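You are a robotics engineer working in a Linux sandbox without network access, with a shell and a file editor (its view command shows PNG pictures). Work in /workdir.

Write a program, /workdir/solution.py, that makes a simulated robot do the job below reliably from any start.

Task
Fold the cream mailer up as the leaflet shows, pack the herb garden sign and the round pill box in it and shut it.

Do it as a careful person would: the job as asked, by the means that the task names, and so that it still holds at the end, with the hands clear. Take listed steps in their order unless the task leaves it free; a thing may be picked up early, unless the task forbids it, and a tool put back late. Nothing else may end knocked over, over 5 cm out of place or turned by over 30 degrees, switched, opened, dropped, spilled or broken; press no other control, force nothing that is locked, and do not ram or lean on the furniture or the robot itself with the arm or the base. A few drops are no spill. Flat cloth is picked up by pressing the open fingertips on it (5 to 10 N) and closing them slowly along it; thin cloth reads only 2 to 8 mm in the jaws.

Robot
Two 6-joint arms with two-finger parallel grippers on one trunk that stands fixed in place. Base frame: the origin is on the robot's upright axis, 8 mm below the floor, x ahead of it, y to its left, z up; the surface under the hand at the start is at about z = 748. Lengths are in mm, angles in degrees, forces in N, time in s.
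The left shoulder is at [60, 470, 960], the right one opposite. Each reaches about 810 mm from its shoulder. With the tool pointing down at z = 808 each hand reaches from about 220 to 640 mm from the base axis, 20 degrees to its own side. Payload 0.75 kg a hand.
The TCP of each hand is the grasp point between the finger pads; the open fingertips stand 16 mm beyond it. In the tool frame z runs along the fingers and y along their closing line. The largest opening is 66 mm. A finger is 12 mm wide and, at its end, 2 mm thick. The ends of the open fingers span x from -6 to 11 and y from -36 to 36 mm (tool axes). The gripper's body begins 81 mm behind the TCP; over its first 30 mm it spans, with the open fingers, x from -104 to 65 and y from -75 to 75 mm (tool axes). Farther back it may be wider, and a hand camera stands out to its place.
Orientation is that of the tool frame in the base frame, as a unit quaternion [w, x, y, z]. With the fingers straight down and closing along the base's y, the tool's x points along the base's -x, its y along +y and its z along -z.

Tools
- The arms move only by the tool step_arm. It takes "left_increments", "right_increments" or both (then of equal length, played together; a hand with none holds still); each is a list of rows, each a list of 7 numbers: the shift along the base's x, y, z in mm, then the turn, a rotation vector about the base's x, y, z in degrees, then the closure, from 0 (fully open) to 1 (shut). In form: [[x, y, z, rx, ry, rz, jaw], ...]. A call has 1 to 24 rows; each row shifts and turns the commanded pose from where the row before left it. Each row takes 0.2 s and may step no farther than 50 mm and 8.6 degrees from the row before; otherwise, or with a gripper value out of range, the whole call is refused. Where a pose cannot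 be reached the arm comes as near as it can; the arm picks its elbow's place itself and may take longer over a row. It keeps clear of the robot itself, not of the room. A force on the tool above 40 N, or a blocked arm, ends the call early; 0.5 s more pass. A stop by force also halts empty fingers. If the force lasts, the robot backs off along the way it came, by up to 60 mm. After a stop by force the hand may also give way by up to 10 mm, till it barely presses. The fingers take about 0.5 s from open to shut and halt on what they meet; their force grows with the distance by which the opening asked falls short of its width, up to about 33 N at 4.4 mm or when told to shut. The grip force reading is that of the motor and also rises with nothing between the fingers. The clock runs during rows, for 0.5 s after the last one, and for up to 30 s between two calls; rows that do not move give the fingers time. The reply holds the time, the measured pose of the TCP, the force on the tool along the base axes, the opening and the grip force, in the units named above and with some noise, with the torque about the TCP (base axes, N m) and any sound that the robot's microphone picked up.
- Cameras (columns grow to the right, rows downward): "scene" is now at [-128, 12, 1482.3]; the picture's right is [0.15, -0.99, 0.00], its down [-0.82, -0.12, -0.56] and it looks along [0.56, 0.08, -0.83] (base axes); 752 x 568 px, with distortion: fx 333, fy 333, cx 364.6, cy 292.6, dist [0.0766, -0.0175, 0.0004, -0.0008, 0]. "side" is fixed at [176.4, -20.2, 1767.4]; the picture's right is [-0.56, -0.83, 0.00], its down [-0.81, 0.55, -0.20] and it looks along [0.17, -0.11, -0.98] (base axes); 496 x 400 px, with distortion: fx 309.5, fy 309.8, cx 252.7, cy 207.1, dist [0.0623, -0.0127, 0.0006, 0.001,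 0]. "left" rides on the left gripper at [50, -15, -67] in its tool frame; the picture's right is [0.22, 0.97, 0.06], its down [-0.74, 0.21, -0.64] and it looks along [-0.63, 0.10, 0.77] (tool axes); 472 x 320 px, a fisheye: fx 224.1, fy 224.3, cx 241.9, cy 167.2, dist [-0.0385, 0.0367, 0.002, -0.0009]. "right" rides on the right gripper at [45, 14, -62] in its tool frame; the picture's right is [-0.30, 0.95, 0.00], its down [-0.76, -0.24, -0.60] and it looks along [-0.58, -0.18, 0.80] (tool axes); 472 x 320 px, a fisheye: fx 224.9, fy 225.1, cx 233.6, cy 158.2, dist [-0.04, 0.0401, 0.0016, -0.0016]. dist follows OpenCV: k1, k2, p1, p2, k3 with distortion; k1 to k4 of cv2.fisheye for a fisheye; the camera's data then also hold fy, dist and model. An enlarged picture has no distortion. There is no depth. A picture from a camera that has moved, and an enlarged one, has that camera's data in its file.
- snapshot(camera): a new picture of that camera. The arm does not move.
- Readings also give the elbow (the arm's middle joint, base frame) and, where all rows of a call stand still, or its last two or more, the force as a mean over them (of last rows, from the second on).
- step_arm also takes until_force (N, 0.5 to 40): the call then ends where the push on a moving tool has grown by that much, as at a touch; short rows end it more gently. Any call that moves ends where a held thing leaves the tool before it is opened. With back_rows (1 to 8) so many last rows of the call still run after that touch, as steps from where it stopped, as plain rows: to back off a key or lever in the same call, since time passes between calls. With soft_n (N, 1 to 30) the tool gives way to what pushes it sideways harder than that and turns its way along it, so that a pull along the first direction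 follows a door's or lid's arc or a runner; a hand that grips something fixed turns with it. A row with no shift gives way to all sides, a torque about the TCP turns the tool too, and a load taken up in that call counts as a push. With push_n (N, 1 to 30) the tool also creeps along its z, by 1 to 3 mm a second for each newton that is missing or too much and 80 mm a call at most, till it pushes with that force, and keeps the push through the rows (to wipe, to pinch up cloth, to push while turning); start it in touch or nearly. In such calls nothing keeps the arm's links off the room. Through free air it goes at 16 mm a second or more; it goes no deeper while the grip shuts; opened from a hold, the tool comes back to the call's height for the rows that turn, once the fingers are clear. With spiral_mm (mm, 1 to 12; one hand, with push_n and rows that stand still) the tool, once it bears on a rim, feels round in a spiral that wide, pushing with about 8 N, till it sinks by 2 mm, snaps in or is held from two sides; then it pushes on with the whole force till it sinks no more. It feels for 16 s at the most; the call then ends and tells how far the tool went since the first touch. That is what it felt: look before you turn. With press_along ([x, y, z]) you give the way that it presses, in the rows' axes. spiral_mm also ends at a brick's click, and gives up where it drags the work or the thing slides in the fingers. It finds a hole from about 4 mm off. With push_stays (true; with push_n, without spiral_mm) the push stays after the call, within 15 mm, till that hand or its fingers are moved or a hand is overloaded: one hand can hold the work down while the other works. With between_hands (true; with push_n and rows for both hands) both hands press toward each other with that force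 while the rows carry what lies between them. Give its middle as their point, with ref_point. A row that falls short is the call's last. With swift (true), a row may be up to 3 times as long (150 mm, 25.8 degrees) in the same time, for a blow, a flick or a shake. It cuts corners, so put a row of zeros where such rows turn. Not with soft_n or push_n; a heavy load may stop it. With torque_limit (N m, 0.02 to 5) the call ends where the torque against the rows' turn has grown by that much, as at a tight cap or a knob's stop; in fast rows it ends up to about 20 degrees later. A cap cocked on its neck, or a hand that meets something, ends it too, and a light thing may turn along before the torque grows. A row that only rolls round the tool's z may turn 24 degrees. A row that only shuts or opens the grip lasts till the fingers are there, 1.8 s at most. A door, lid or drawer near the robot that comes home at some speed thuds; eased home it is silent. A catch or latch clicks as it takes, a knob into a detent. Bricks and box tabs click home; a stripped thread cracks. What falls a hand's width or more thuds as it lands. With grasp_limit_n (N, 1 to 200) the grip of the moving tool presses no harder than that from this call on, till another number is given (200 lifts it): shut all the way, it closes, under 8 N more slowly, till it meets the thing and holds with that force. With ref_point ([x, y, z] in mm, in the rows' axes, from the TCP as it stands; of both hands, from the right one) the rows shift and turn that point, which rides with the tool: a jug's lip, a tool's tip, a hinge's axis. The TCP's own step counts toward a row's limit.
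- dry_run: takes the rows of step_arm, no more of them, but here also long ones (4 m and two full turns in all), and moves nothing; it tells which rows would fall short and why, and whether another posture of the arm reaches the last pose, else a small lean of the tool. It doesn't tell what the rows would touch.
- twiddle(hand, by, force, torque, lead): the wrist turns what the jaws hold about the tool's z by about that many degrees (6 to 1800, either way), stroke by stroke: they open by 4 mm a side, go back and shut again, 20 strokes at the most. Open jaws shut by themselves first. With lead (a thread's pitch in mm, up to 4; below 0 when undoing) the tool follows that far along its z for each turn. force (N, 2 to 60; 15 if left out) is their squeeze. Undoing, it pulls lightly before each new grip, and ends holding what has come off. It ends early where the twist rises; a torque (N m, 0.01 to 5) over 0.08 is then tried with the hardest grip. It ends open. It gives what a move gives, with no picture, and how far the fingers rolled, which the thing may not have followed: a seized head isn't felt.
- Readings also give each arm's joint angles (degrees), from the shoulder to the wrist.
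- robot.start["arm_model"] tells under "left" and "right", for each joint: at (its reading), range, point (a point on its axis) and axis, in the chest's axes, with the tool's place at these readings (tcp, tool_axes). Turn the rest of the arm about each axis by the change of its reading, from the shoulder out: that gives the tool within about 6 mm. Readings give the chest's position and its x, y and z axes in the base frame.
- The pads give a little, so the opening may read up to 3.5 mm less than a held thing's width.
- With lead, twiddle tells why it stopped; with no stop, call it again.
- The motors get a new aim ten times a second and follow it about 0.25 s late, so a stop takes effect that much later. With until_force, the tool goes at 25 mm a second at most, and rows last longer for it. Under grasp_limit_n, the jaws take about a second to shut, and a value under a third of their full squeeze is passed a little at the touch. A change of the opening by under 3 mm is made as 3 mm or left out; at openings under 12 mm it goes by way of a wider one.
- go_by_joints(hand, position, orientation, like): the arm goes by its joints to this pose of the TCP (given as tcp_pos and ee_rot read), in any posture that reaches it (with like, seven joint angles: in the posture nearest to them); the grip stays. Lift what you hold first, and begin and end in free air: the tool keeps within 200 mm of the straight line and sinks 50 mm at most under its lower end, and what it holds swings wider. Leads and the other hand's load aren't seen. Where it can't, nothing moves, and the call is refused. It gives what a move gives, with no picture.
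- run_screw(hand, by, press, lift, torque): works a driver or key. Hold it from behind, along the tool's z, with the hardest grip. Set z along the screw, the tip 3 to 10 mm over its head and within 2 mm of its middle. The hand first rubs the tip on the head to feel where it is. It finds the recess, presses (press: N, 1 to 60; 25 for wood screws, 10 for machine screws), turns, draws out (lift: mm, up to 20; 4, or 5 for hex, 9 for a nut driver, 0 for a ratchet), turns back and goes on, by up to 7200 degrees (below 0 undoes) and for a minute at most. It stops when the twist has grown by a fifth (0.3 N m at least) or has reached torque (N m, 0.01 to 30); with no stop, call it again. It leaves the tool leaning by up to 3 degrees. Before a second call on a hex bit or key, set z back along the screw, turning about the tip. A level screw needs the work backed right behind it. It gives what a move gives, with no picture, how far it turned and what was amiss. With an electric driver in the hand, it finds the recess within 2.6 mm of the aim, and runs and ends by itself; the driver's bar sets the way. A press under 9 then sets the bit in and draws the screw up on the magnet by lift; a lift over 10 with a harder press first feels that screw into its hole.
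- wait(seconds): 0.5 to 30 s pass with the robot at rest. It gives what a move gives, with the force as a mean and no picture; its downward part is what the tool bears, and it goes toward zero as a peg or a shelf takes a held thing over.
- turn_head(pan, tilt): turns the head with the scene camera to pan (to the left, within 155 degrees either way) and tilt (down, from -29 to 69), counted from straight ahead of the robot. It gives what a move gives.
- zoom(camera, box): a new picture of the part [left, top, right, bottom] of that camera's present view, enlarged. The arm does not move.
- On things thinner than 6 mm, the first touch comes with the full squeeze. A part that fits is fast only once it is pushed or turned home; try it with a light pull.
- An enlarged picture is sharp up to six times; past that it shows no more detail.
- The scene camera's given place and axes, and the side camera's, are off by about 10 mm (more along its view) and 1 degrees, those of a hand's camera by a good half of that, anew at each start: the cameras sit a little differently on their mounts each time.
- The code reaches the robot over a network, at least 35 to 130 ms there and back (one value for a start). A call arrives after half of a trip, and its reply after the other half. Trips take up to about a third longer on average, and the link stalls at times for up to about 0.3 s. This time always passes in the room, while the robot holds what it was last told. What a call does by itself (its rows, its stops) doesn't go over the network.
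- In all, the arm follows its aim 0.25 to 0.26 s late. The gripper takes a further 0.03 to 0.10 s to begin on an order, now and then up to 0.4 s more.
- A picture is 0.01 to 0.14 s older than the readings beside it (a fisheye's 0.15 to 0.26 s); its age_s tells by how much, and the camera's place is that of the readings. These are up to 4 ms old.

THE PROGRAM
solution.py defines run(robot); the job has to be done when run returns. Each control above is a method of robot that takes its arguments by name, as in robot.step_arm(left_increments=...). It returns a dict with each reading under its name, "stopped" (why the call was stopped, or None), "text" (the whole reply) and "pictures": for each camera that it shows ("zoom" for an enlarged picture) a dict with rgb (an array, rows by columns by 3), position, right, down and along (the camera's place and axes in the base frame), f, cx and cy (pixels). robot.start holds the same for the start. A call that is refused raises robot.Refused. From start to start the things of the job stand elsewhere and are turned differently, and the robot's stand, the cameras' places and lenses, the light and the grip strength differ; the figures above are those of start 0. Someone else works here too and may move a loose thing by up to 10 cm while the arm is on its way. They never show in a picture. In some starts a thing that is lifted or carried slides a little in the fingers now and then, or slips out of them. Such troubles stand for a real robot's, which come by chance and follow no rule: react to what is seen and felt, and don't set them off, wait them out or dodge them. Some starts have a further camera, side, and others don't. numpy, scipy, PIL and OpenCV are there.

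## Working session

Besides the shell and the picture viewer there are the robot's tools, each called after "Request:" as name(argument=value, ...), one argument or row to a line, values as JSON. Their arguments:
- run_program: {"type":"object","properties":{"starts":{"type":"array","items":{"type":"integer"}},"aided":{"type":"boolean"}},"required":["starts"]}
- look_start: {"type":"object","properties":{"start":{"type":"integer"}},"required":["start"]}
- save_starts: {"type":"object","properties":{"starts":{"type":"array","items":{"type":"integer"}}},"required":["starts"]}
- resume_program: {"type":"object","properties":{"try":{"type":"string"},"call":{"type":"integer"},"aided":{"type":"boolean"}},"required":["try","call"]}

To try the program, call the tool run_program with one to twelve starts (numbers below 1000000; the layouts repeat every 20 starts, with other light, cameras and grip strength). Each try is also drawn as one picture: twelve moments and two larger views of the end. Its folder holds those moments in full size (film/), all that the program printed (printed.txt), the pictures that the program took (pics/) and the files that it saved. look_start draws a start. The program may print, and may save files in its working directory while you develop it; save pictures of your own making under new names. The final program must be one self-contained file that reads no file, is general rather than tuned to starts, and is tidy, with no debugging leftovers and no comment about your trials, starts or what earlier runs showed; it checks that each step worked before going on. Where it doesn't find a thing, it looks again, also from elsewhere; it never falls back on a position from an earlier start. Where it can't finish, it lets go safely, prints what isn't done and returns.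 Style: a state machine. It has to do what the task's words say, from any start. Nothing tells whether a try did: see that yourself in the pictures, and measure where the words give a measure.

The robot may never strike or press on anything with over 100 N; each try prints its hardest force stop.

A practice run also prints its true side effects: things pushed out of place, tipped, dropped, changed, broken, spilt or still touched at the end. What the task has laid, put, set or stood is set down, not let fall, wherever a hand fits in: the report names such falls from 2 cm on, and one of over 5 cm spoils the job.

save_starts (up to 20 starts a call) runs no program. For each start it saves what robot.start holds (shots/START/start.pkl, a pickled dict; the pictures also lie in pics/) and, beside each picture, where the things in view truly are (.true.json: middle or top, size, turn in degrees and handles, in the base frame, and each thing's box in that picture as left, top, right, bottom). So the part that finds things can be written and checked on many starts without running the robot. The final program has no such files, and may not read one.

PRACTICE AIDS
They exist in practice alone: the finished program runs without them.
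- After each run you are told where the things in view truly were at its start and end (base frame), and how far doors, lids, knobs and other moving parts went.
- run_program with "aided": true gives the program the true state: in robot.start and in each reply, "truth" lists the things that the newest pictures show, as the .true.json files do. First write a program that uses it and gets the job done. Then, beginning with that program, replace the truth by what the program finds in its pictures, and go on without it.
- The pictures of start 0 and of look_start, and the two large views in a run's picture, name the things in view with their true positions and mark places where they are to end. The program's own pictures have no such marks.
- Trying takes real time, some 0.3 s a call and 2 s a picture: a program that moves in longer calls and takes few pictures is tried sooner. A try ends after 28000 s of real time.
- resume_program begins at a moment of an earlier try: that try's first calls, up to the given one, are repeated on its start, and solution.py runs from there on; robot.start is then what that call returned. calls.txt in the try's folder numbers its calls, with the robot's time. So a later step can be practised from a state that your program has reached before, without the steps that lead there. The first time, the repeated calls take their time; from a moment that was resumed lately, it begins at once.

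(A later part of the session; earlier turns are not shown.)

```bash
cd /workdir && cat src/rig.py src/dev.py src/survey.py
```

```text
# ----------------------------------------------------------------------------
# Moves. They are written for the right hand in the mailer's frame; the left
# hand makes their mirror image.
# ----------------------------------------------------------------------------

TIP = vec(3.5, 0, 16)
OPEN = 66.0
NO_FORCE = np.zeros(3)


class Trouble(Exception):
    """A step did not go as it should."""


def lean(toward, tilt, yaw):
    """The tool turned by yaw about the upright, then tilted so that the fingers point to the bearing `toward`."""
    return turn(turn(EZ, toward) @ EY, -tilt) @ turn(EZ, yaw) @ DOWN


class Rig:
    def __init__(self, robot):
        self.robot = robot
        self.arms = {name: Arm(name, robot.start) for name in HANDS}
        self.heard = []

    def call(self, name, **arguments):
        reply = getattr(self.robot, name)(**arguments)
        if "left_tcp_pos" in reply:
            for arm in self.arms.values():
                arm.take(reply)
        for line in reply["text"].split("\n"):
            if line.startswith("heard:"):
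                self.heard += [word.strip() for word in line[6:].split(",")]
        return reply

    def rows(self, arm, path, speed):
        """Cut a path of (position, orientation, closure, force) into rows."""
        rows = []
        (p0, R0), jaw0, f0 = arm.aim, arm.jaw, arm.push
        for p, R, jaw, f in path:
            spin = rotvec(R @ R0.T)
            n = int(np.ceil(max(0.5, np.linalg.norm(p - p0) / speed, np.linalg.norm(spin) / 7, np.linalg.norm(f - f0) / 5)))
            rows += [(p0 + (p - p0) * s, from_rotvec(spin * s) @ R0, jaw0 + (jaw - jaw0) * s, f0 + (f - f0) * s)
                     for s in steps(0, 1, n)]
            p0, R0, jaw0, f0 = p, R, jaw, f
        return rows

    def move(self, paths, speed=30, free=False, **options):
        """Play the hands' paths together. After a free move the arms learn what they missed by."""
        rows = {name: self.rows(self.arms[name], path, speed) for name, path in paths.items()}
        count = max(map(len, rows.values()))
        done = 0
        while done < count:
            batch = range(done, min(count, done + 24))
            reply = self.call("step_arm", **options, **{
                name + "_increments": [self.arms[name].row_to(*own[min(i, len(own) - 1)]) for i in batch]
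                for name, own in rows.items()})
            short = re.search(r"out of reach.*?row (\d+).*?short by ([\d.]+) mm and ([\d.]+)", reply["text"])
            if not (reply["stopped"] or short):
                done += len(batch)
                continue
            for name in rows:
                self.arms[name].restart()
            if short and (float(short[2]) > 12 or float(short[3]) > 5):
                raise Trouble("a pose is out of the arm's reach")
            if not short and "left the tool" not in reply["stopped"]:
                raise Trouble(reply["stopped"])
            done += int((short or re.search(r"row (\d+)", reply["stopped"]))[1])
            count = count if short else max(count, done + 1)
        if free:
            for name in rows:
                self.arms[name].learn()


class Hand:
    def __init__(self, rig, mailer, name):
        self.rig, self.mailer, self.name, self.arm = rig, mailer, name, rig.arms[name]
        self.mirror = np.diag([1.0, -SIDE[name], 1.0])

    def about(self, origin):
        """The same hand, working about this point in the base's axes."""
        return Hand(self.rig, Mailer(origin), self.name)

    def at(self, point, R, gap=0.0, pad=0, force=NO_FORCE):
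        """A waypoint that puts a fingertip (pad -1 or 1), or the point between the two, at `point`."""
        axes = self.mailer.axes @ self.mirror
        R = axes @ R @ self.mirror
        tip = self.mirror @ (TIP + EY * pad * gap / 2)
        return self.mailer.origin + axes @ np.asarray(point, float) - R @ tip, R, 1 - gap / OPEN, axes @ np.asarray(force, float)

    def here(self, shift=NO_FORCE, gap=None, force=NO_FORCE):
        axes = self.mailer.axes @ self.mirror
        p, R = self.arm.aim
        return p + axes @ np.asarray(shift, float), R, self.arm.jaw if gap is None else 1 - gap / OPEN, axes @ np.asarray(force, float)

    def tip(self):
        p, R = self.arm.pose
        return self.mirror @ self.mailer.axes.T @ (p + R @ TIP - self.mailer.origin)

    def go(self, *path, speed=30, free=False, **options):
        self.rig.move({self.name: path}, speed, free, **options)

    def way_home(self, height=130):
        rise = max(0.0, height - self.tip()[2])
        home = self.about((380, -25, self.mailer.origin[2])).at((0, -255, 150), lean(90, 20, 90), OPEN * (1 - self.arm.jaw))
        return [self.here(), self.here(EZ * rise), home]

    def home(self, height=130):
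        self.go(*self.way_home(height), speed=40)

    def press(self, x, y, R, gap=OPEN, pad=0, force=20.0, above=80):
        """Hold the card down with the fingertips."""
        point = vec(x, y, CARD + 5 * abs(R[2, 0]))
        self.go(self.at(point + vec(0, -0.3, 1) * above, R, gap, pad), self.at(point + EZ * 12, R, gap, pad), free=True)
        self.go(self.at(point, R, gap, pad), self.at(point, R, gap, pad, -EZ * force), speed=5)

import pickle, time, json, builtins, traceback, os
np.set_printoptions(precision=1, suppress=True, linewidth=200)
def say(*a, **k):
    with open("out.txt", "a") as f: builtins.print(*a, file=f, **k)
ab = lambda n: n.replace('left ','L').replace('right ','R').replace('front ear','fear').replace('back ear','bear')
def freeze(o):
    if isinstance(o, (Arm, Mailer, Item, Table, Camera, Eyes)):
        d = {k: v for k, v in o.__dict__.items() if k not in ('rig', 'data')}
        if 'rgb' in d: d['rgb'] = np.zeros(d['rgb'].shape[:2] + (0,))
        if 'obstacles' in d: d['obstacles'] = d['obstacles'].astype(np.int16)
        return {'__': type(o).__name__, **freeze(d)}
    if isinstance(o, dict): return {k: freeze(v) for k, v in o.items()}
    if isinstance(o, list): return [freeze(v) for v in o]
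    return o
def thaw(o):
    if isinstance(o, dict):
        d = {k: thaw(v) for k, v in o.items()}
        if '__' not in d: return d
        c = globals()[d.pop('__')]; x = c.__new__(c); x.__dict__.update(d); return x
    return [thaw(v) for v in o] if isinstance(o, list) else o
class DevRig(Rig):
    def __init__(s, robot, state=None):
        s.T = {}; s.n = 0; s.t = 0; s.op = ''; s.shown = {}
        if state is None: Rig.__init__(s, robot)
        else: s.robot = robot; s.heard = []; s.arms = {h: thaw(state[h]) for h in HANDS}; s.n = state['n']; s.T = state['T']; s.shown = true_angles(s.T)
        s.job = job = Job(s); s.mailer = job.mailer
        if state:
            job.mailer.__dict__.update(state['mailer']); job.__dict__.update(thaw(state['job']))
            if job.eyes: job.eyes.rig = s
        s.truth(robot.start)
    def truth(s, r):
        s.fresh = []
        for t in r.get("truth") or []:
            n = t["name"].replace("cream mailer ", ""); s.T[n] = t; s.fresh.append(n)
    def call(s, name, **kw):
        try: r = Rig.call(s, name, **kw)
        except Exception as e: say('   !! refused', e); raise
        s.n += 1; s.truth(r)
        extra = [l for l in r["text"].split("\n") if not l.startswith(("t:", "left_", "right_", "chest", "head", "stops so far")) and "joints allow" not in l]
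        who = [f.name for f in traceback.extract_stack() if f.name not in ('move', 'go', 'call', 'view', 'peek')][-1]
        if extra and name == 'step_arm': say("   !!", s.n, who, [e[:200] for e in extra])
        s.t = r.get('t', s.t)
        P = {k: dict(p, rgb=cv2.imencode('.jpg', np.asarray(p['rgb']), [cv2.IMWRITE_JPEG_QUALITY, 97, cv2.IMWRITE_JPEG_SAMPLING_FACTOR, cv2.IMWRITE_JPEG_SAMPLING_FACTOR_444])[1]) for k, p in (r.get('pictures') or {}).items()}
        s.log(dict(r, pictures=P, call=name, args=kw, tag=s.op or who)); s.op = ''
        return r
    def log(s, rec):
        rec['n'] = s.n
        rec["state"] = dict(n=s.n, T=s.T, mailer=s.mailer.__dict__, **freeze(s.arms))
        rec["state"]['job'] = freeze({k: v for k, v in s.job.__dict__.items() if k not in ('rig', 'mailer', 'hands', 'left', 'right')})
        with open("log.pkl", "ab") as f: pickle.dump(rec, f)
    def note(s, *a): say('    .', s.n, *[round(float(x), 2) if isinstance(x, (float, np.floating)) else x for x in a])
    def mark(s, op):
        say('#', s.n, 't=%.0f' % s.t, op); s.log(dict(call='mark', tag=op))
    def move(s, paths, speed=30, free=False, **o):
        Rig.move(s, paths, speed, free, **o)
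        for h in paths:
            a = s.arms[h]; m = a.miss()[:3] @ s.mailer.axes
            if np.linalg.norm(m) > 9: say('   ', s.n, h[0], 'miss', m, 'F', a.force, 'w', a.width)
    def true_place(s):
        m = s.T.get("cream mailer")
        return 'off %s %.1f%s' % (s.mailer.to_own(np.array(m['centre']))[:2], wrap(m['yaw'] + 90 - s.mailer.yaw), ' TILT %s' % m['tilt'] if m.get('tilt') else '') if 'cream mailer' in s.fresh else ''
    def peek(s, tag=''):
        if not s.T or not PEEK: return
        s.op = tag; s.job.eyes.view(s.mailer.to_room([(-90, -190, 0), (-90, 190, 0), (130, 0, 130)]))
        new = {n: a for n, a in true_angles(s.T).items() if abs(a - s.shown.get(n, 0)) > 1.5}; s.shown.update(new)
        say("   ==", s.n, tag, s.true_place(), " ".join("%s=%.0f" % (ab(n), a) for n, a in new.items()))
    def compare(s, changed, share):
        A = true_angles({n: s.T[n] for n in s.fresh}); m = s.mailer; s.shown.update(A)
        say("   look", s.n, '%.2f' % share, m.origin[:2], '%.0f' % m.yaw, s.true_place(), " ".join("%s=%.0f%s" % (ab(n), a, '/%.0f' % A[n] if abs(a - A.get(n, a)) > 1.5 else '') for n, a in m.angles.items() if n in changed or abs(a - A.get(n, a)) > 16))
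PEEK = True
def run(robot):
    g = DevRig(robot, STATE); job = g.job; state = getattr(job, FIRST); fails = 0
    try:
        while state:
            g.mark(state.__name__)
            if state.__name__ == LAST: break
            try: state = state(); fails = 0
            except Trouble as e:
                say('TROUBLE', e); g.peek('trouble'); fails += 1; job.let_go()
                if fails >= TRIES: say('GIVE UP'); break
        else: g.mark('done')
    except Exception: say('CRASH', traceback.format_exc()[-700:])


# ----------------------------------------------------------------------------
# The cameras, and their calibration and the arms' against the flat blank.
# ----------------------------------------------------------------------------

WORK_PLACE = vec(350, 0, 742)
WORK_AREA = np.array([(x, y, WORK_PLACE[2]) for x in (230, 760) for y in (-540, 540)])


class Eyes:
    def __init__(self, rig):
        self.rig = rig
        rig.call("turn_head", pan=0, tilt=55)
        self.scene = Camera(rig.call("snapshot", camera="scene")["pictures"]["scene"])

    def view(self, points, margin=0.0):
        """An enlarged picture from the head that holds these points."""
        pixels = self.scene.project(np.vstack([points + margin * way for way in (EX, -EX, EY, -EY)]))
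        whole = vec(*self.scene.rgb.shape[1::-1])
        half = whole / 2 * np.clip((np.ptp(pixels, axis=0) / whole).max(), 1 / 6, 1)
        middle = np.clip((pixels.min(0) + pixels.max(0)) / 2, half, whole - half)
        reply = self.rig.call("zoom", camera="scene", box=[*(middle - half).tolist(), *(middle + half).tolist()])
        picture = Picture(reply["pictures"]["zoom"])
        picture.p, picture.R = self.scene.p, self.scene.R
        return picture

    def from_hand(self, arm):
        picture = Picture(self.rig.call("snapshot", camera=arm.hand)["pictures"][arm.hand])
        picture.p, picture.R = arm.camera_place(*arm.pose)
        return picture


# The fingertips' place and the hand's lean for each calibration picture.
CALIBRATION_POSES = (((0, -230, 150), (90, 10, 90)), ((-40, -130, 120), (90, 10, 0)), ((0, -200, 80), (90, 20, 60)),
                     ((-40, -120, 55), (60, 10, 10)), ((130, -140, 55), (120, 15, 70)), ((20, -110, 70), (90, 48, 90)),
                     ((0, -230, 55), (90, 35, 100)), ((-50, -150, 50), (60, 12, 110)), ((70, -210, 50), (90, 6, 170)),
                     ((90, -110, 50), (0, 17, 180)))
# How far off they may be: the camera's mount, the joints' zeros, the shoulder's place, the joints' flex.
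ARM_SPREAD = np.repeat([6, 0.6, 3, 2, 0.6], [3, 3, 6, 3, 6])
BLANK_SPREAD = vec(30, 30, 20, 3)
Sighting = namedtuple("Sighting", "arm read statics p R")


def solve_arms(arms, mailer, sightings, mounts_known=False):
    """Fit the arms' errors and the blank's place to where the hands' cameras stood in the blank's frame."""
    place = np.r_[mailer.origin, mailer.yaw]

    def misfits(x):
        mailer.origin, (mailer.yaw,) = np.split(place + x[:4] * BLANK_SPREAD, [3])
        for arm, own in zip(arms, x[4:].reshape(2, -1)):
            shift, spin, arm.offsets, arm.shift, flex = np.split(own * ARM_SPREAD, [3, 6, 12, 15])
            arm.flex = JOINT_FLEX_PER_NM + flex
            if not mounts_known:
                arm.mount = arm.given_mount[0] + shift, from_rotvec(spin) @ arm.given_mount[1]
        axes, rows = mailer.axes, [x]
        for seen in sightings:
            p, R = seen.arm.camera_place(*seen.arm.to_true(*seen.read, seen.statics))
            rows += [mailer.origin + axes @ (seen.p + 100 * seen.R[:, 2]) - p - 100 * R[:, 2], 3 * rotvec(axes @ seen.R @ R.T)]
        return np.concatenate(rows)

    x = np.zeros(4 + 2 * len(ARM_SPREAD))
    for _ in range(3):
        rest = misfits(x)
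        slopes = np.column_stack([(misfits(x + nudge) - rest) * 100 for nudge in np.eye(len(x)) / 100])
        x = x - np.linalg.lstsq(slopes, rest, rcond=None)[0]
    return abs(misfits(x)[len(x):]).reshape(-1, 6).max(1)


def calibrate(rig, eyes, mailer):
    scene = mailer.to_own(eyes.scene.p), mailer.axes.T @ eyes.scene.R
    arms, sightings, shots = list(rig.arms.values()), [], {name: [] for name in HANDS}

    def solve(**options):
        while (misfits := solve_arms(arms, mailer, sightings, **options)).max(initial=0) > 3:
            rig.note('drop', misfits.max())
            del sightings[np.argmax(misfits)]
        eyes.scene.p, eyes.scene.R = mailer.to_room(scene[0]), mailer.axes @ scene[1]
        for arm in arms:
            arm.aim = arm.pose
        return misfits

    for point, way in CALIBRATION_POSES:
        place = Mailer((WORK_PLACE[0], np.clip(mailer.origin[1] / 3, -40, 40), mailer.origin[2]))
        rig.move({name: [Hand(rig, place, name).at(point, lean(*way), OPEN)] * 2 for name in HANDS}, 40)
        for arm in arms:
            picture = eyes.from_hand(arm)
            shots[arm.hand].append(picture)
            if fit_camera(picture, mailer) > 60:
                sightings.append(Sighting(arm, arm.read, arm_statics(arm.hand, *arm.read), mailer.to_own(picture.p), mailer.axes.T @ picture.R))
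        solve()
    for arm in arms:
        steady = Picture({**shots[arm.hand][0].data, "rgb": np.percentile([shot.rgb for shot in shots[arm.hand]], 85, axis=0)})
        steady.p, steady.R = arm.mount
        if fit_fingers(steady) < 24 or sum(seen.arm is arm for seen in sightings) < 7:
            raise Trouble("the %s hand's camera does not see enough to calibrate the arm" % arm.hand)
        rig.note(arm.hand, steady.p - arm.mount[0])
        arm.mount = steady.p, steady.R
    rig.note('calibrated', solve(mounts_known=True), mailer.origin, mailer.yaw)
```

```bash
cd /workdir && cat src/core.py src/model.py src/arm.py
```

```text
import re
from collections import namedtuple

import numpy as np
import cv2
from scipy.spatial.transform import Rotation
from scipy import ndimage

HANDS = ("left", "right")
SIDE = {"left": 1, "right": -1}
UPPER_ARM, FOREARM, WRIST_TO_TCP, UPPER_BEND = 305.9, 300.0, 199.8, 11.3
EX, EY, EZ = np.eye(3)


def vec(*a):
    return np.array(a, float)


def unit(v):
    v = np.asarray(v, float)
    return v / np.linalg.norm(v)


def turn(axis, degrees):
    return from_rotvec(unit(axis) * degrees)


def rotvec(R):
    return np.degrees(Rotation.from_matrix(R).as_rotvec())


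def from_rotvec(v):
    return cv2.Rodrigues(np.radians(np.asarray(v, float)))[0]


def from_quat(q):
    return Rotation.from_quat([q[1], q[2], q[3], q[0]]).as_matrix()


def sind(a):
    return np.sin(np.radians(a))


def cosd(a):
    return np.cos(np.radians(a))


def atan2d(y, x):
    return np.degrees(np.arctan2(y, x))


def steps(a, b, n):
    return np.linspace(a, b, n + 1)[1:]


def wrap(degrees, period=360):
    return (degrees + period / 2) % period - period / 2


def tool_axes(z, y):
    """Tool orientation with the fingers along z, closing as nearly along y as can be."""
    z = unit(z)
    y = unit(np.asarray(y, float) - z * np.dot(y, z))
    return np.column_stack([np.cross(y, z), y, z])


def arm_joints(hand, p, R):
    """Joint angles (waist, shoulder, elbow, forearm roll, wrist pitch, wrist roll) and the wrist's reach."""
    w = p - R[:, 2] * WRIST_TO_TCP - vec(60, 470 * SIDE[hand], 960)
    reach = np.linalg.norm(w)
    d = min(reach, UPPER_ARM + FOREARM - 1e-6)
    waist = atan2d(w[1], w[0])
    inner = np.degrees(np.arccos((UPPER_ARM**2 + d**2 - FOREARM**2) / (2 * UPPER_ARM * d)))
    bend = np.degrees(np.arccos((d**2 - UPPER_ARM**2 - FOREARM**2) / (2 * UPPER_ARM * FOREARM)))
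    upper = atan2d(np.hypot(w[0], w[1]), w[2]) - inner
    M = (turn(EZ, waist) @ turn(EY, upper + bend)).T @ R
    pitch = np.degrees(np.arccos(np.clip(M[2, 2], -1, 1)))
    q = vec(waist, upper - UPPER_BEND, bend + UPPER_BEND, atan2d(M[1, 2], M[0, 2]), pitch, atan2d(M[2, 1], -M[2, 0]))
    return q, reach


class Camera:
    """One picture with its lens and its place."""

    def __init__(self, pic):
        self.data, self.rgb = pic, np.asarray(pic["rgb"])
        self.p = np.array(pic["position"], float)
        u, _, vt = np.linalg.svd(np.column_stack([pic["right"], pic["down"], pic["along"]]))
        self.R = u @ vt
        self.f = vec(pic["f"], pic.get("fy", pic["f"]))
        self.c = vec(pic["cx"], pic["cy"])
        self.dist = None if pic.get("dist") is None else np.array(pic["dist"], float)
        self.fisheye = pic.get("model") == "fisheye"

    def lens(self, q):
        """Pixels of points given in the camera's own axes."""
        if self.fisheye:
            r = np.hypot(q[..., :1], q[..., 1:2]) + 1e-9
            t = np.arctan2(r, q[..., 2:])
            xy = q[..., :2] * t * np.polyval([*self.dist[::-1], 1], np.minimum(t * t, 2.0)) / r
        else:
            xy = q[..., :2] / np.maximum(q[..., 2:], 1e-3)
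            if self.dist is not None:
                k1, k2, p1, p2, k3 = self.dist
                r2 = np.minimum((xy * xy).sum(-1, keepdims=True), 3.0)
                xy = xy * (np.polyval([k3, k2, k1, 1], r2) + 2 * xy @ vec(p2, p1)[:, None]) + r2 * vec(p2, p1)
        return xy * self.f + self.c

    def project(self, points):
        return self.lens((points - self.p) @ self.R)


# ----------------------------------------------------------------------------
# The mailer's die-cut. Its own frame: origin on the table under the middle of
# the floor, x toward the lid, y to the left, z up.
# ----------------------------------------------------------------------------

CARD = 2.8
MID = CARD / 2


def mailer_panels():
    """name: (parent, a point of the crease, the crease's axis, outline when flat)."""
    def both(half):
        return half + [(x, -y) for x, y in reversed(half)]

    notch = [(-115 + 11.3 * cosd(a), 11.3 * sind(a)) for a in (90, 60, 30, 10)]
    panels = {
        "floor": (None, (0, 0), EX, both([(-54, 88.2), (54, 88.2)])),
        "front": ("floor", (-54, 0), EY, both([(-54, 85), (-115, 85)] + notch)),
        "back": ("floor", (54, 0), -EY, both([(54, 85), (115, 85)])),
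        "lid": ("back", (115, 0), -EY, both([(115, 77.2), (220, 77.2)])),
        "tuck": ("lid", (220, 0), -EY, both([(220, 71.8), (254, 71.8), (261, 70.3), (267.6, 65.8), (271.7, 59.5), (273, 52)])),
    }
    ear = [(57.5, 85), (57.5, 130), (61.5, 134), (97, 134), (111.2, 109.3), (112.7, 85)]
    wing = [(118, 77.2), (119.5, 85.5), (122.5, 92.5), (129, 102.3), (138.5, 111.6), (151.2, 121), (162.2, 128.1),
            (194.8, 128.1), (213.2, 77.2)]
    for hand, s in SIDE.items():
        for name, parent, y0, outline in (
                ("front ear", "front", 85, [(-x, y) for x, y in ear]),
                ("back ear", "back", 85, ear),
                ("wing", "lid", 77.2, wing),
                ("outer", "floor", 88.2, [(-54, 88.2), (-55.5, 94), (-55.5, 149.2), (55.5, 149.2), (55.5, 94), (54, 88.2)]),
                ("top", hand + " outer", 149.2, [(-51.3, 149.2), (-51.2, 156), (51.2, 156), (51.3, 149.2)]),
                ("inner", hand + " top", 156, [(-51.2, 156), (-48.3, 213.7), (48.3, 213.7), (51.2, 156)])):
            panels[hand + " " + name] = (parent, (0, s * y0), s * EX, [(x, s * y) for x, y in outline])
    return {name: (parent, vec(*point, MID), axis, np.array(outline, float))
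            for name, (parent, point, axis, outline) in panels.items()}


PANELS = mailer_panels()


def folded(angles):
    """For each panel the (R, t) that takes its flat points to where they lie at these crease angles."""
    placed = {}
    for name, (parent, point, axis, _) in PANELS.items():
        R0, t0 = placed.get(parent, (np.eye(3), np.zeros(3)))
        R = turn(axis, angles.get(name, 0.0))
        placed[name] = (R0 @ R, R0 @ (point - R @ point) + t0)
    return placed


def on_panel(name, x, y, z=0.0, **angles):
    """Where a point of the flat blank lies when the creases stand at these angles."""
    R, t = folded({key.replace("_", " "): a for key, a in angles.items()})[name]
    return R @ vec(x, y, z) + t


def hanging_on(creases):
    """The panels that move with these creases."""
    moved = set(creases)
    for name, (parent, *_) in PANELS.items():
        if parent in moved:
            moved.add(name)
    return moved


def edge_samples(outline, step):
    """Points along a closed outline, each with its outward normal."""
    samples = []
    sense = np.sign(cv2.contourArea(outline.astype(np.float32), True))
    for a, b in zip(outline, np.roll(outline, -1, 0)):
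        n = max(1, int(round(np.linalg.norm(b - a) / step)))
        dx, dy = unit(b - a) * sense
        samples += [(*(a + (b - a) * (i + 0.5) / n), MID, dy, -dx, 0) for i in range(n)]
    return np.array(samples)


def panel_chart():
    chart = np.full((1200, 1200), -1, np.int16)
    for index, (*_, outline) in enumerate(PANELS.values()):
        cv2.fillPoly(chart, [np.int32(np.round(outline * 2 + 600))], index)
    return chart


CHART = panel_chart()


def panel_at(points):
    """The number of the panel at these points of the flat blank, or -1."""
    cells = np.clip(points[..., :2] * 2 + 600.5, 0, 1199).astype(int)
    return CHART[cells[..., 1], cells[..., 0]]


def panel_edges():
    samples = np.vstack([np.insert(edge_samples(outline, 5.0), 6, index, 1)
                         for index, (*_, outline) in enumerate(PANELS.values())])
    at_tab = (abs(samples[:, 1]) > 212) & (abs(abs(samples[:, 0]) - 28) < 13)
    points, normals, panels = samples[~at_tab, :3], samples[~at_tab, 3:6], samples[~at_tab, 6].astype(int)
    return points, normals, panels, panel_at(points + normals * 1.2) < 0


EDGE_POINTS, EDGE_NORMALS, EDGE_PANELS, EDGE_IS_CUT = panel_edges()
Edges = namedtuple("Edges", "flat panels points outward is_cut weights")


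class Mailer:
    """Where the mailer is and how far each crease is folded."""

    def __init__(self, origin, yaw=0.0):
        self.origin, self.yaw, self.angles = np.array(origin, float), yaw, dict.fromkeys(PANELS, 0.0)

    @property
    def axes(self):
        return turn(EZ, self.yaw)

    def to_room(self, points):
        return self.origin + np.asarray(points, float) @ self.axes.T

    def to_own(self, points):
        return (points - self.origin) @ self.axes

    def corners(self):
        return [self.to_room(np.insert(PANELS[name][3], 2, MID, 1) @ R.T + t) for name, (R, t) in folded(self.angles).items()]


def frames(angles):
    placed = folded(angles).values()
    return np.array([R for R, _ in placed]), np.array([t for _, t in placed])


def seen_edges(angles, eye, ignored=(), absent=()):
    """The edges that show from `eye`: those against the table, and cut edges that face it."""
    R, t = frames(angles)
    present = np.array([index for index, name in enumerate(PANELS) if name not in absent])

    def first_hit(targets):
        start = np.einsum("kij,ki->kj", R[present], eye - t[present])[:, None]
        rays = (targets - eye) @ R[present]
        share = (MID - start[..., 2]) / (rays[..., 2] + 1e-9)
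        hit = panel_at(start + rays * share[..., None]) == present[:, None]
        return np.where(hit, share, np.inf).min(0)

    own = np.isin(EDGE_PANELS, [index for index, name in enumerate(PANELS) if name not in ignored and name not in absent])
    flat, panels = EDGE_POINTS[own], EDGE_PANELS[own]
    points = np.einsum("nij,nj->ni", R[panels], flat) + t[panels]
    normals, faces = np.einsum("nij,nj->ni", R[panels], EDGE_NORMALS[own]), R[panels, :, 2]
    distance = np.linalg.norm(eye - points, axis=1)
    view = (eye - points) / distance[:, None]
    facing, open_to = (normals * view).sum(1), (faces * view).sum(1)
    weights = np.hypot(facing, open_to) + 1e-6
    outward = (normals * abs(open_to)[:, None] - faces * (np.sign(open_to) * facing)[:, None]) / weights[:, None]
    side = MID * np.clip((faces * outward).sum(1) * 20, -1, 1)[:, None]
    border = points + faces * side
    rim = np.isinf(first_hit(border + outward * 2.2))
    rim[rim] = np.isinf(first_hit(border[rim] + outward[rim] * 6))
    cut = EDGE_IS_CUT[own] & (facing > 0.4)
    cut[cut] = np.minimum(first_hit(points[cut] + normals[cut]), first_hit(points[cut] + outward[cut] * 0.5)) > 1 - 4 / distance[cut]
    return Edges(np.vstack([(flat + EZ * side)[rim], flat[cut]]), np.r_[panels[rim], panels[cut]],
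                 np.vstack([border[rim], points[cut]]), np.vstack([outward[rim], outward[cut]]),
                 np.arange(rim.sum() + cut.sum()) >= rim.sum(), np.r_[weights[rim], weights[cut]])


# ----------------------------------------------------------------------------
# The arms: where the hand truly is, and what to command to get it somewhere.
# ----------------------------------------------------------------------------

DOWN = tool_axes(-EZ, EY)
JOINT_PLAY = vec(0.22, 0.0, 0.46, 0.14, 0.11, 0.28)
JOINT_PLAY_PER_NM = vec(0, 0.095, 0, 0, 0, 0)
JOINT_SAG_PER_NM = vec(0, 0.17, 0.17, 0.3, 0.2, 0)
JOINT_STIFFNESS = vec(1.25, 4.8, 3.9, 0.9, 1.7, 0.4)
JOINT_FLEX_PER_NM = vec(0, 0, 0.3, 1.5, 0, 0)


def arm_statics(hand, p, R):
    """Joint angles, the Jacobian (mm and degrees per degree) and each joint's load from gravity (N m)."""
    q, _ = arm_joints(hand, p, R)
    shoulder = vec(60, 470 * SIDE[hand], 960)
    waist = turn(EZ, q[0])
    across = waist @ EY
    elbow = shoulder + waist @ turn(EY, q[1] + UPPER_BEND) @ EZ * UPPER_ARM
    forearm = waist @ turn(EY, q[1] + q[2])
    wrist = p - R[:, 2] * WRIST_TO_TCP
    axes = np.array([EZ, across, across, forearm[:, 2], forearm @ turn(EZ, q[3]) @ EY, R[:, 2]])
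    points = np.array([shoulder, shoulder, elbow, wrist, wrist, wrist])
    load = np.zeros(6)
    for centre, mass, joints in (((shoulder + elbow) / 2, 0.9, 2), ((elbow + wrist) / 2, 0.75, 3),
                                 (p - R @ vec(12, 0, 105), 0.75, 6)):
        load[:joints] += (np.cross(centre - points, -EZ * 0.00981 * mass) * axes).sum(1)[:joints]
    return q, np.vstack([np.radians(np.cross(axes, p - points).T), axes.T]), load


class Arm:
    def __init__(self, hand, reading):
        self.hand = hand
        self.offsets = np.zeros(6)
        self.flex = JOINT_FLEX_PER_NM.copy()
        self.shift = np.zeros(3)
        self.lead = np.zeros(6)
        self.bias = np.zeros(6)
        self.jaw = 0.0
        self.push = np.zeros(3)
        self.take(reading)
        camera, (p, R) = Camera(reading["pictures"][hand]), self.read
        self.mount = self.given_mount = ((camera.p - p) @ R, R.T @ camera.R)
        self.restart()
        self.command = (self.command[0], DOWN if np.linalg.norm(rotvec(self.read[1] @ DOWN.T)) < 3 else self.command[1])

    def take(self, reading):
        self.read = (np.array(reading[self.hand + "_tcp_pos"], float), from_quat(reading[self.hand + "_ee_rot"]))
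        self.force = np.array(reading[self.hand + "_contact_force"], float)
        self.width = float(reading[self.hand + "_grip_width"])

    def restart(self):
        """Go on from where the hand is, as after a stop."""
        self.aim = self.pose
        self.joints = arm_joints(self.hand, *self.read)[0]
        self.lead = np.zeros(6)
        self.command = self.command_for(*self.aim)

    def to_true(self, p, R, statics=None):
        _, J, load = statics or arm_statics(self.hand, p, R)
        e = J @ (self.offsets + self.flex * load)
        return p + e[:3] + self.shift, from_rotvec(e[3:]) @ R

    def to_read(self, p, R):
        pr, Rr = p, R
        for _ in range(2):
            pt, Rt = self.to_true(pr, Rr)
            pr, Rr = pr + p - pt, R @ Rt.T @ Rr
        return pr, Rr

    @property
    def pose(self):
        return self.to_true(*self.read)

    def camera_place(self, p, R):
        """Where the hand's camera is when the hand is truly at (p, R)."""
        return p + R @ self.mount[0], R @ self.mount[1]

    def command_for(self, p, R):
        """The command that brings the hand to a true pose: it leads each joint by its friction and its sag."""
        p, R = self.to_read(p, R)
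        q, J, load = arm_statics(self.hand, p, R)
        self.lead = np.clip(self.lead + ((q - self.joints + 180) % 360 - 180) / 0.06, -1, 1)
        self.joints = q
        torque = np.degrees(J[:3].T @ self.push) / 1000
        e = J @ (self.lead * (JOINT_PLAY + JOINT_PLAY_PER_NM * abs(load)) - JOINT_SAG_PER_NM * load
                 + torque / JOINT_STIFFNESS)
        return p + e[:3] - self.bias[:3], from_rotvec(e[3:]) @ R @ from_rotvec(-self.bias[3:])

    def row_to(self, p, R, jaw, push):
        self.push = push
        pc, Rc = self.command_for(p, R)
        shift, spin = pc - self.command[0], rotvec(Rc @ self.command[1].T)
        shift *= min(1, 49.5 / max(np.linalg.norm(shift), 1e-9))
        spin *= min(1, 8.5 / max(np.linalg.norm(spin), 1e-9))
        self.command = (self.command[0] + shift, from_rotvec(spin) @ self.command[1])
        self.aim, self.jaw = (p, R), jaw
        return [float(x) for x in (*shift, *spin, jaw)]

    def miss(self):
        p, R = self.pose
        return np.r_[p - self.aim[0], rotvec(self.aim[1].T @ R)]

    def learn(self, gain=0.7):
        """After a move through free air: take up what the model of the joints leaves over."""
        self.bias += gain * self.miss()
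```

```bash
cd /workdir && cat src/vision.py src/things.py src/carry.py
```

```text
# ----------------------------------------------------------------------------
# Seeing. A model's edges are projected into a picture and moved till they lie
# on the picture's edges.
# ----------------------------------------------------------------------------


def blur(layer, sigma):
    return cv2.GaussianBlur(layer, (0, 0), max(sigma, 0.3))


def disc(diameter):
    return cv2.getStructuringElement(cv2.MORPH_ELLIPSE, (int(diameter) | 1,) * 2)


class Picture(Camera):
    """The layer `warm` is high on card and low on the table and the robot."""

    def __init__(self, pic):
        super().__init__(pic)
        self.red, self.green, self.blue = cv2.split(np.log(blur(self.rgb.astype(np.float32), 0.7) + 10))
        self.warm = (self.red - 0.75 * self.green) / 0.15
        self.blurred = {}

    def scale(self, point):
        """Pixels to a millimetre."""
        return self.f[0] / np.linalg.norm(point - self.p)

    def shows(self, pixels):
        height, width = self.warm.shape
        return (pixels[..., 0] > 2) & (pixels[..., 0] < width - 3) & (pixels[..., 1] > 2) & (pixels[..., 1] < height - 3)

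    def sample(self, layer, pixels):
        grid = np.clip(pixels, -9, 9999).astype(np.float32).reshape(1, -1, 2)
        return np.hstack([cv2.remap(layer, grid[:, i:i + 30000], None, cv2.INTER_LINEAR, borderMode=cv2.BORDER_REPLICATE)
                          for i in range(0, grid.shape[1], 30000)]).reshape(pixels.shape[:-1])

    def layers(self, scale, slack):
        """`warm` and the dark lines of the card's cut edges, both spread by `slack` mm."""
        if slack not in self.blurred:
            cut = blur(cv2.morphologyEx(self.blue, cv2.MORPH_BLACKHAT, disc(6 * scale + 2)), scale) / 0.3
            self.blurred[slack] = (blur(self.warm, slack * scale / 2),
                                   blur(cv2.dilate(cut, disc(slack * scale)), slack * scale / 2))
        return self.blurred[slack]

    def support(self, edges, points, outward, slack):
        """How well edges at these points agree with the picture, to within `slack` mm."""
        warm, cut = self.layers(self.scale(points.reshape(-1, 3).mean(0)), slack)
        inner, outer = self.project(points - outward * slack), self.project(points + outward * slack)
        strength = np.where(edges.is_cut, self.sample(cut, (inner + outer) / 2), self.sample(warm, inner) - self.sample(warm, outer))
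        return ((np.tanh(np.maximum(strength, -0.3)) - 0.4) * edges.weights * self.shows(outer)).sum(-1)

    def edge_offsets(self, layers, is_line, pixels, normals, reach):
        """How far along its normal each point has a step down in the first layer, or a line in the second."""
        offsets = np.arange(-np.ceil(reach) - 2, np.ceil(reach) + 2.1, 0.5)
        along = pixels[:, None] + normals[:, None] * offsets[:, None]
        level, line = (self.sample(layer, along) for layer in layers)
        strength = np.where(is_line[:, None], line[:, 3:-3], level[:, :-6] - level[:, 6:])
        offsets = offsets[3:-3]
        best = 1 + np.argmax((strength * (1 - 0.3 * (offsets / offsets[-1]) ** 2))[:, 1:-1], 1)
        a, b, c = (strength[np.arange(len(best)), best + i] for i in (-1, 0, 1))
        found = (b > 0.4) & (b >= np.maximum(a, c) * 0.97) & self.shows(pixels)
        return found, offsets[best] + 0.25 * np.clip((a - c) / np.minimum(a - 2 * b + c, -1e-6), -2, 2)

    def fit(self, layers, is_line, pixels_of, normals, spread, reaches):
        """The parameters (each within about its `spread` of zero) that put a model's edge pixels on the picture's edges."""
        normals = normals / (np.linalg.norm(normals, axis=1, keepdims=True) + 1e-9)
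        x, prior = np.zeros(len(spread) + 1), 1 / np.r_[spread, 0.3] ** 2
        for reach in reaches:
            pixels = pixels_of(x[:-1])
            found, offsets = self.edge_offsets(layers, is_line, pixels + normals * (x[-1] * ~is_line)[:, None], normals, reach)
            J = np.column_stack([((pixels_of(x[:-1] + nudge) - pixels) * normals).sum(1) * 10
                                 for nudge in np.eye(len(spread)) / 10] + [~is_line])
            step = np.zeros_like(x)
            for width in np.geomspace(reach / 2, max(0.4, reach / 8), 6):
                weights = found / (1 + ((offsets - J @ step) / width) ** 2) ** 2 / (3 * width) ** 2
                step = np.linalg.solve(J.T @ (J * weights[:, None]) + np.diag(prior), J.T @ (weights * offsets) - prior * x)
            x += step
        return x[:-1], found & (abs(offsets - J @ step) < 1.2), self.shows(pixels)

    def settle(self, layer, points, outward, millimetres, degrees, reach):
        """Shift and turn the camera, by about so much at most, till these edge points lie on steps of the layer."""
        def pixels_of(x):
            return self.lens((points - self.p - x[:3]) @ from_rotvec(x[3:]) @ self.R)

        x, found, _ = self.fit((layer, layer), np.zeros(len(points), bool), pixels_of, self.project(points + outward) - self.project(points),
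                               np.repeat([millimetres, degrees], 3), np.geomspace(reach, 2, 6))
        self.p, self.R = self.p + x[:3], from_rotvec(x[3:]) @ self.R
        return found.sum()


def thinned(edges, count):
    return Edges(*(part[::max(1, len(part) // count)] for part in edges))


def search_mailer(picture, mailer, span, turns, slack, ignored=()):
    """Try the mailer at all places within `span` mm and `turns` degrees, and put it at the best."""
    edges = thinned(seen_edges(mailer.angles, mailer.to_own(picture.p), ignored), 110)
    way = np.arange(-span, span + 0.1, slack)
    shifts = np.array([(x, y, 0) for x in way for y in way])
    yaws = mailer.yaw + np.linspace(-turns, turns, 2 * int(turns / slack * 2.5) + 1)
    scores = np.array([picture.support(edges, mailer.origin + edges.points @ turn(EZ, -yaw) + shifts[:, None],
                                       edges.outward @ turn(EZ, -yaw), slack) for yaw in yaws])
    i, j = np.unravel_index(np.argmax(scores), scores.shape)
    mailer.origin, mailer.yaw = mailer.origin + shifts[j], wrap(yaws[i])


def search_crease(pictures, mailer, name, absent=()):
    def score(picture, angle):
        edges = seen_edges({**mailer.angles, name: angle}, mailer.to_own(picture.p), absent=absent)
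        return picture.support(edges, mailer.to_room(edges.points), edges.outward @ mailer.axes.T, 3)

    step = 1.5 if name in ("back", "lid") else 3
    top = 76 if name == "lid" else 94 if PANELS[name][0] == "floor" else 121
    mailer.angles[name] = max(np.arange(0, top, step), key=lambda angle: sum(score(picture, angle) for picture in pictures))


def fit_mailer(picture, mailer, creases=(), ignored=()):
    """Refine the mailer's place and these creases. Tells which share of its edges is found."""
    scale = picture.scale(mailer.origin)
    edges = seen_edges(mailer.angles, mailer.to_own(picture.p), ignored)

    def changed(x):
        angles = {**mailer.angles, **{name: mailer.angles[name] + a for name, a in zip(creases, x[3:])}}
        return mailer.origin + (x[0], x[1], 0), mailer.yaw + x[2], angles

    def pixels_of(x):
        origin, yaw, angles = changed(x)
        R, t = frames(angles)
        return picture.project(origin + (np.einsum("nij,nj->ni", R[edges.panels], edges.flat) + t[edges.panels]) @ turn(EZ, -yaw))

    normals = picture.project(mailer.to_room(edges.points + edges.outward)) - picture.project(mailer.to_room(edges.points))
    x, found, shown = picture.fit(picture.layers(scale, 0), edges.is_cut, pixels_of, normals,
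                                  [10, 10, 5] + [3] * len(creases), np.maximum(2, vec(7, 4, 2.5, 1.5) * scale))
    mailer.origin, mailer.yaw, angles = changed(x)
    mailer.angles.update(angles)
    return found.sum() / max(shown.sum(), len(shown) / 2)


def fit_camera(picture, mailer):
    """Correct the camera's place by what it sees of the flat blank. Tells how many edge points were found."""
    edges = seen_edges(mailer.angles, mailer.to_own(picture.p))
    edges = Edges(*(part[~edges.is_cut] for part in edges))
    points, outward = mailer.to_room(edges.points * (1, 1, 0) + EZ * CARD), edges.outward @ mailer.axes.T
    p, R, fits = picture.p, picture.R, []

    def score(turned):
        picture.p, picture.R = p, turned
        return picture.support(edges, points, outward, 8)

    for doubt in (0, 3, 9):
        way = np.arange(-doubt, doubt + 0.1, 1.5)
        picture.R = max([R @ from_rotvec((a, b, 0)) for a in way for b in way], key=score)
        found = picture.settle(np.exp(picture.blue) / 50, points, outward, 2 + 2 * doubt, 1 + doubt / 3, 6 + 2 * doubt)
        fits.append((found, picture.p, picture.R))
    found, picture.p, picture.R = max(fits, key=lambda fit: fit[0])
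    return found


def fit_fingers(picture):
    """Correct a hand camera's place, given in the tool's frame, by the outline of the open fingertips."""
    sides = (((-4.8, 32.7, -4.5), (-1.3, 32.7, 15.5)), ((-1.3, 32.7, 15.5), (7.4, 32.7, 15.5)), ((7.4, 36.7, 15.5), (13, 42, -4.5)))
    points, outward = [], []
    for s in (1, -1):
        for a, b in np.array(sides) * (1, s, 1):
            points += list(np.linspace(a, b, 9)[1:-1])
            outward += [s * unit(np.cross(b - a, a - picture.p))] * 7
    return picture.settle(-np.exp(picture.green) / 50, np.array(points), np.array(outward), 5, 0.8, 12)


def shows_shut(picture, mailer):
    """Seen from a side, nothing stands out over the front, back and far edges of a shut box's top."""
    far = -np.sign(mailer.to_own(picture.p)[1])
    corners = mailer.to_room(np.array([(-55.5, -85, 61.5), (-55.5, 89, 63), (55, 89, 63), (55, -85, 61)]) * (1, far, 1))
    falls = []
    for a, b in zip(corners, corners[1:]):
        points, outward = np.linspace(a, b, 22)[1:-1], far * unit(np.cross(b - a, a - picture.p))
        inside, outside = (picture.sample(picture.warm, picture.project(points + outward * way)) for way in (-5, 5))
        falls += list(inside - outside > 0.5)
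    picture.debug = np.mean(falls)
    return np.mean(falls) > 0.88


def track(picture, mailer, changed, span):
    """Follow the mailer after these creases were worked on. Tells which share of its edges is found."""
    moved = hanging_on(changed)
    if span > 20:
        search_mailer(picture, mailer, span, 40, 10, moved)
    stayed = fit_mailer(picture, mailer, (), moved), mailer.origin, mailer.yaw
    search_mailer(picture, mailer, 18, 7, 3, moved)
    if fit_mailer(picture, mailer, (), moved) < stayed[0]:
        mailer.origin, mailer.yaw = stayed[1:]
    for index, name in enumerate(changed):
        search_crease([picture], mailer, name, hanging_on(changed[index + 1:]))
    creases = [name for name, angle in mailer.angles.items() if name in moved or angle and name in ("back", "lid")]
    fit_mailer(picture, mailer, creases)
    return fit_mailer(picture, mailer, creases)


# ----------------------------------------------------------------------------
# The table and the things to be packed.
# ----------------------------------------------------------------------------

CELL = 4
ITEM_HEIGHT = 16.5


def level_grid(low, high, z):
    x, y = np.mgrid[low[0]:high[0]:CELL, low[1]:high[1]:CELL]
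    return np.dstack([x, y, np.full(x.shape, float(z))])


def hull(points):
    return cv2.convexHull(np.float32(points[:, :2]))


def depth_in(polygon, point):
    """How far a point lies inside a polygon; negative outside."""
    return cv2.pointPolygonTest(polygon, (float(point[0]), float(point[1])), True)


class Item:
    """A flat lilac-grey thing whose outline is a rectangle with round corners."""

    def __init__(self, name, length, width, corner):
        self.name, self.length, self.width, self.is_round = name, length, width, length == width
        self.origin, self.yaw, self.size, self.packed = None, 0.0, 1.0, False
        outline = [((length / 2 - corner) * np.sign(cosd(a)) + corner * cosd(a), (width / 2 - corner) * np.sign(sind(a)) + corner * sind(a))
                   for a in (np.arange(6, 360, 12) if self.is_round else (1, 89, 91, 179, 181, 269, 271, 359))]
        self.rim, self.normals = np.split(edge_samples(np.array(outline), 7.0) * (1, 1, 0, 1, 1, 0), 2, 1)

    def outline(self):
        return self.origin + self.size * self.rim @ turn(EZ, -self.yaw)

    def silhouette(self, eye, origin, yaw, size=1.0):
        points, normals = origin + size * self.rim @ turn(EZ, -yaw), self.normals @ turn(EZ, -yaw)
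        return points + EZ * ITEM_HEIGHT * (((points - eye) * normals).sum(-1, keepdims=True) > 0), normals

    def find(self, picture, places, enough):
        """Look for the item at these places; `enough` is the share of its outline that has to show."""
        lilac = (0.25 * picture.red + 0.75 * picture.blue - picture.green) / 0.1
        places = places[picture.shows(picture.project(places))]
        if len(places) < 2:
            return False
        scale = picture.scale(places.mean(0))
        soft = blur(lilac, 1.5 * scale)
        ring = np.array([(cosd(a), sind(a), 0) for a in range(0, 360, 45)])
        within, around = (picture.sample(soft, picture.project(places[:, None] + EZ * ITEM_HEIGHT / 2 + ring * r)) for r in (15, 50))
        places = places[np.argsort(np.median(around, 1) - np.percentile(within, 25, axis=1))[:600]]

        def score(yaw):
            points, normals = self.silhouette(picture.p, places[:, None], yaw)
            inner, outer = (picture.sample(soft, picture.project(points + normals * d)) for d in (-5, 5))
            return np.tanh(inner - outer).mean(1)

        yaws = [0] if self.is_round else np.arange(0, 180, 7.5)
        scores = np.array([score(yaw) for yaw in yaws])
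        i, j = np.unravel_index(np.argmax(scores), scores.shape)
        self.debug = round(float(scores[i, j]), 2)
        if scores[i, j] < enough:
            return False

        def changed(x):
            return places[j] + (x[0], x[1], 0), yaws[i] + x[2], 1 + x[3] / 100

        points, normals = self.silhouette(picture.p, places[j], yaws[i])
        x, _, _ = picture.fit([3 * blur(lilac, 1.2)] * 2, np.zeros(len(points), bool),
                              lambda x: picture.project(self.silhouette(picture.p, *changed(x))[0] * (1, 1, 0) + points * EZ),
                              picture.project(points + normals) - picture.project(points),
                              (5, 5, 0.01 if self.is_round else 5, 6), np.maximum(2, vec(6, 4, 2) * picture.scale(places[j])))
        self.origin, self.yaw, self.size = changed(x)
        return True


class Table:
    """The top's outline, and what stands on it behind the mailer."""

    def __init__(self, picture, mailer):
        grid = level_grid((200, -560), (860, 560), mailer.origin[2])
        green, light = (picture.sample(blur(layer, 1), picture.project(grid)) for layer in (picture.green - picture.red, picture.red))
        bare = green > np.percentile(green, 75) - 0.1
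        bare = cv2.morphologyEx(np.uint8(bare & (light < np.median(light[bare]) + 0.3)), cv2.MORPH_OPEN, disc(5))
        parts, _ = ndimage.label(bare | cv2.dilate(np.uint8(panel_at(mailer.to_own(grid)) >= 0), disc(7)))
        self.top = hull(grid[(bare > 0) & (parts == 1 + np.argmax(np.bincount(parts.ravel())[1:]))])
        card, taken = hull(np.vstack(mailer.corners())), cv2.morphologyEx(1 - bare, cv2.MORPH_OPEN, disc(7)) > 0
        self.obstacles = np.array([(9999, 0, 0)] + [point for point in grid[taken & (grid[..., 0] > 500)]
                                                    if depth_in(self.top, point) > 12 and depth_in(card, point) < -25])

    def leave_out(self, item):
        self.obstacles = self.obstacles[[depth_in(hull(item.outline()), point) < -25 for point in self.obstacles]]

    def clearance(self, points):
        return np.linalg.norm(self.obstacles[:, None, :2] - points[:, :2], axis=-1).min()


# ----------------------------------------------------------------------------
# Carrying the items.
# ----------------------------------------------------------------------------

HAND_CORNERS = np.array([(x, s * y, z) for x, y, z in ((-21, 76, -78), (30, 76, -78), (-120, 22, -93), (-120, 22, -140), (72, 32, -56))
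                         for s in (1, -1)], float)
SLAB_EDGE, SLAB_TOP = 165, 833
GRIP_HEIGHT = 5.0


def awkwardness(hand, point, R, table):
    """By how much a grasp comes too near the arm's limits, the robot's slab, the box or the leaflet."""
    p, R, *_ = hand.about(point).at(EZ * GRIP_HEIGHT, R)
    q, reach = arm_joints(hand.name, p, R)
    corners, card = p + HAND_CORNERS @ R.T, np.vstack(hand.mailer.corners())
    standing = card[card[:, 2] > hand.mailer.origin[2] + 50]
    excess = [reach - 565, 22 - q[4], abs(q[3]) - 100, abs(wrap(SIDE[hand.name] * q[5] - 60) + 60) - 160,
              30 - table.clearance(corners), 20 + np.minimum(SLAB_EDGE - corners[:, 0], SLAB_TOP - corners[:, 2]).max()]
    if len(standing):
        excess.append(25 + max(depth_in(hull(standing), corner) for corner in corners))
    return np.maximum(excess, 0).sum()


def best_grasp(hand, item, table):
    """The jaws close across the item; the hand leans as it has to in the box, if it can."""
    first, step = (0, 20) if item.is_round else (wrap(-SIDE[hand.name] * item.yaw, 180), 180)
    ways = [(yaw + 180, tilt, yaw) for yaw in np.arange(first - 180, 260, step) if yaw > -70 for tilt in (16, 6, -5)]
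    return lean(*min(ways, key=lambda way: awkwardness(hand, item.origin, lean(*way), table) + (16 - way[1]) / 3 + abs(way[2] - 110) / 100))


def find_from_hand(eyes, hand, item, middle, span, enough=0.72):
    found = item.find(eyes.from_hand(hand.arm), level_grid(middle - span, middle + span, middle[2]).reshape(-1, 3), enough)
    hand.rig.note(item.name, found, item.debug, item.origin, item.yaw, item.size)
    return found


def check_hold(hand, item):
    hand.rig.note('hold', hand.arm.width, item.width * item.size)
    if abs(hand.arm.width - item.width) > 12:
        raise Trouble("the %s is not in the fingers" % item.name)


def look_closer(eyes, hand, item, R, heights):
    spot = hand.about(item.origin)
    spot.go(*[spot.at(EZ * z, R, OPEN) for z in heights + heights[-1:]], free=True)
    return find_from_hand(eyes, hand, item, item.origin, 130)


def take(eyes, hand, item, table):
    """Come down on the item by stages, looking at it before each."""
    R, heights = best_grasp(hand, item, table), [130, 65]
    for _ in range(8):
        origin, yaw = item.origin, item.yaw
        if not look_closer(eyes, hand, item, R, heights):
            raise Trouble("the %s is not where it was seen" % item.name)
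        off, twist = np.linalg.norm(item.origin - origin), wrap(item.yaw - yaw, 180)
        if off > 15 or abs(twist) > 10:
            hand.home()
            R, heights = best_grasp(hand, item, table), [130, 65]
            continue
        R = turn(EZ, -SIDE[hand.name] * twist) @ R
        if heights[-1] < 40 and off < 4:
            break
        heights = [45, 30]
    else:
        raise Trouble("the %s does not stay in its place" % item.name)
    spot = hand.about(item.origin)
    spot.go(spot.at(EZ * 23, R, OPEN), spot.at(EZ * GRIP_HEIGHT, R, OPEN), speed=6)
    hand.rig.note('down', spot.tip())
    if spot.tip()[2] > GRIP_HEIGHT + 6:
        raise Trouble("a finger came down on the %s" % item.name)
    spot.go(spot.here(gap=0), spot.here(gap=0), grasp_limit_n=16)
    check_hold(hand, item)
    spot.go(spot.here(EZ * 25), speed=10)
    check_hold(hand, item)
    return R


def release(hand):
    gap = min(OPEN, hand.arm.width + 10)
    hand.go(hand.here(gap=gap), hand.here(gap=gap), grasp_limit_n=200)


def set_aside(hand, item, R, point):
    spot = hand.about(point)
    spot.go(spot.at(EZ * (GRIP_HEIGHT + 25), R), speed=20)
    check_hold(hand, item)
    spot.go(spot.at(EZ * GRIP_HEIGHT, R), speed=6)
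    release(hand)
    item.origin = point


def put_in_box(eyes, hand, item, y, floor):
    """Set the held item down in the box, and see that it lies there."""
    mailer, R = hand.mailer, turn(EX, y / 5) @ ACROSS
    hand.go(hand.at((-30, -150, 125), ACROSS), hand.at((-3, y, 95), ACROSS), free=True)
    check_hold(hand, item)
    held, x = mailer.to_room(hand.mirror @ hand.tip() - EZ * GRIP_HEIGHT), 0.0
    if find_from_hand(eyes, hand, item, held, 24, 0.5):
        slid, play = (item.origin - held) @ mailer.axes[:, 0], 45 - item.length * item.size / 2
        x = np.clip(np.clip(slid, -play, play) - slid, -10, 10)
    hand.go(hand.at((x, y * 0.75, 70), R), hand.at((x, y, floor + GRIP_HEIGHT + 2), R), speed=10)
    hand.rig.peek('placed')
    release(hand)
    gap = OPEN * (1 - hand.arm.jaw)
    hand.go(hand.at((0, y * 0.75, 70), R, gap), hand.at((-5, y / 2, 95), ACROSS, OPEN), hand.at((-5, y / 2, 95), ACROSS, OPEN), speed=15)


def lies_in_box(eyes, hand, item):
    """Look into the box from above."""
    mailer = hand.mailer
    if not find_from_hand(eyes, hand, item, mailer.origin + EZ * CARD, 70, 0.6):
        return False
    return (abs(mailer.to_own(item.outline())[:, :2]) < (59, 88)).all()
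```

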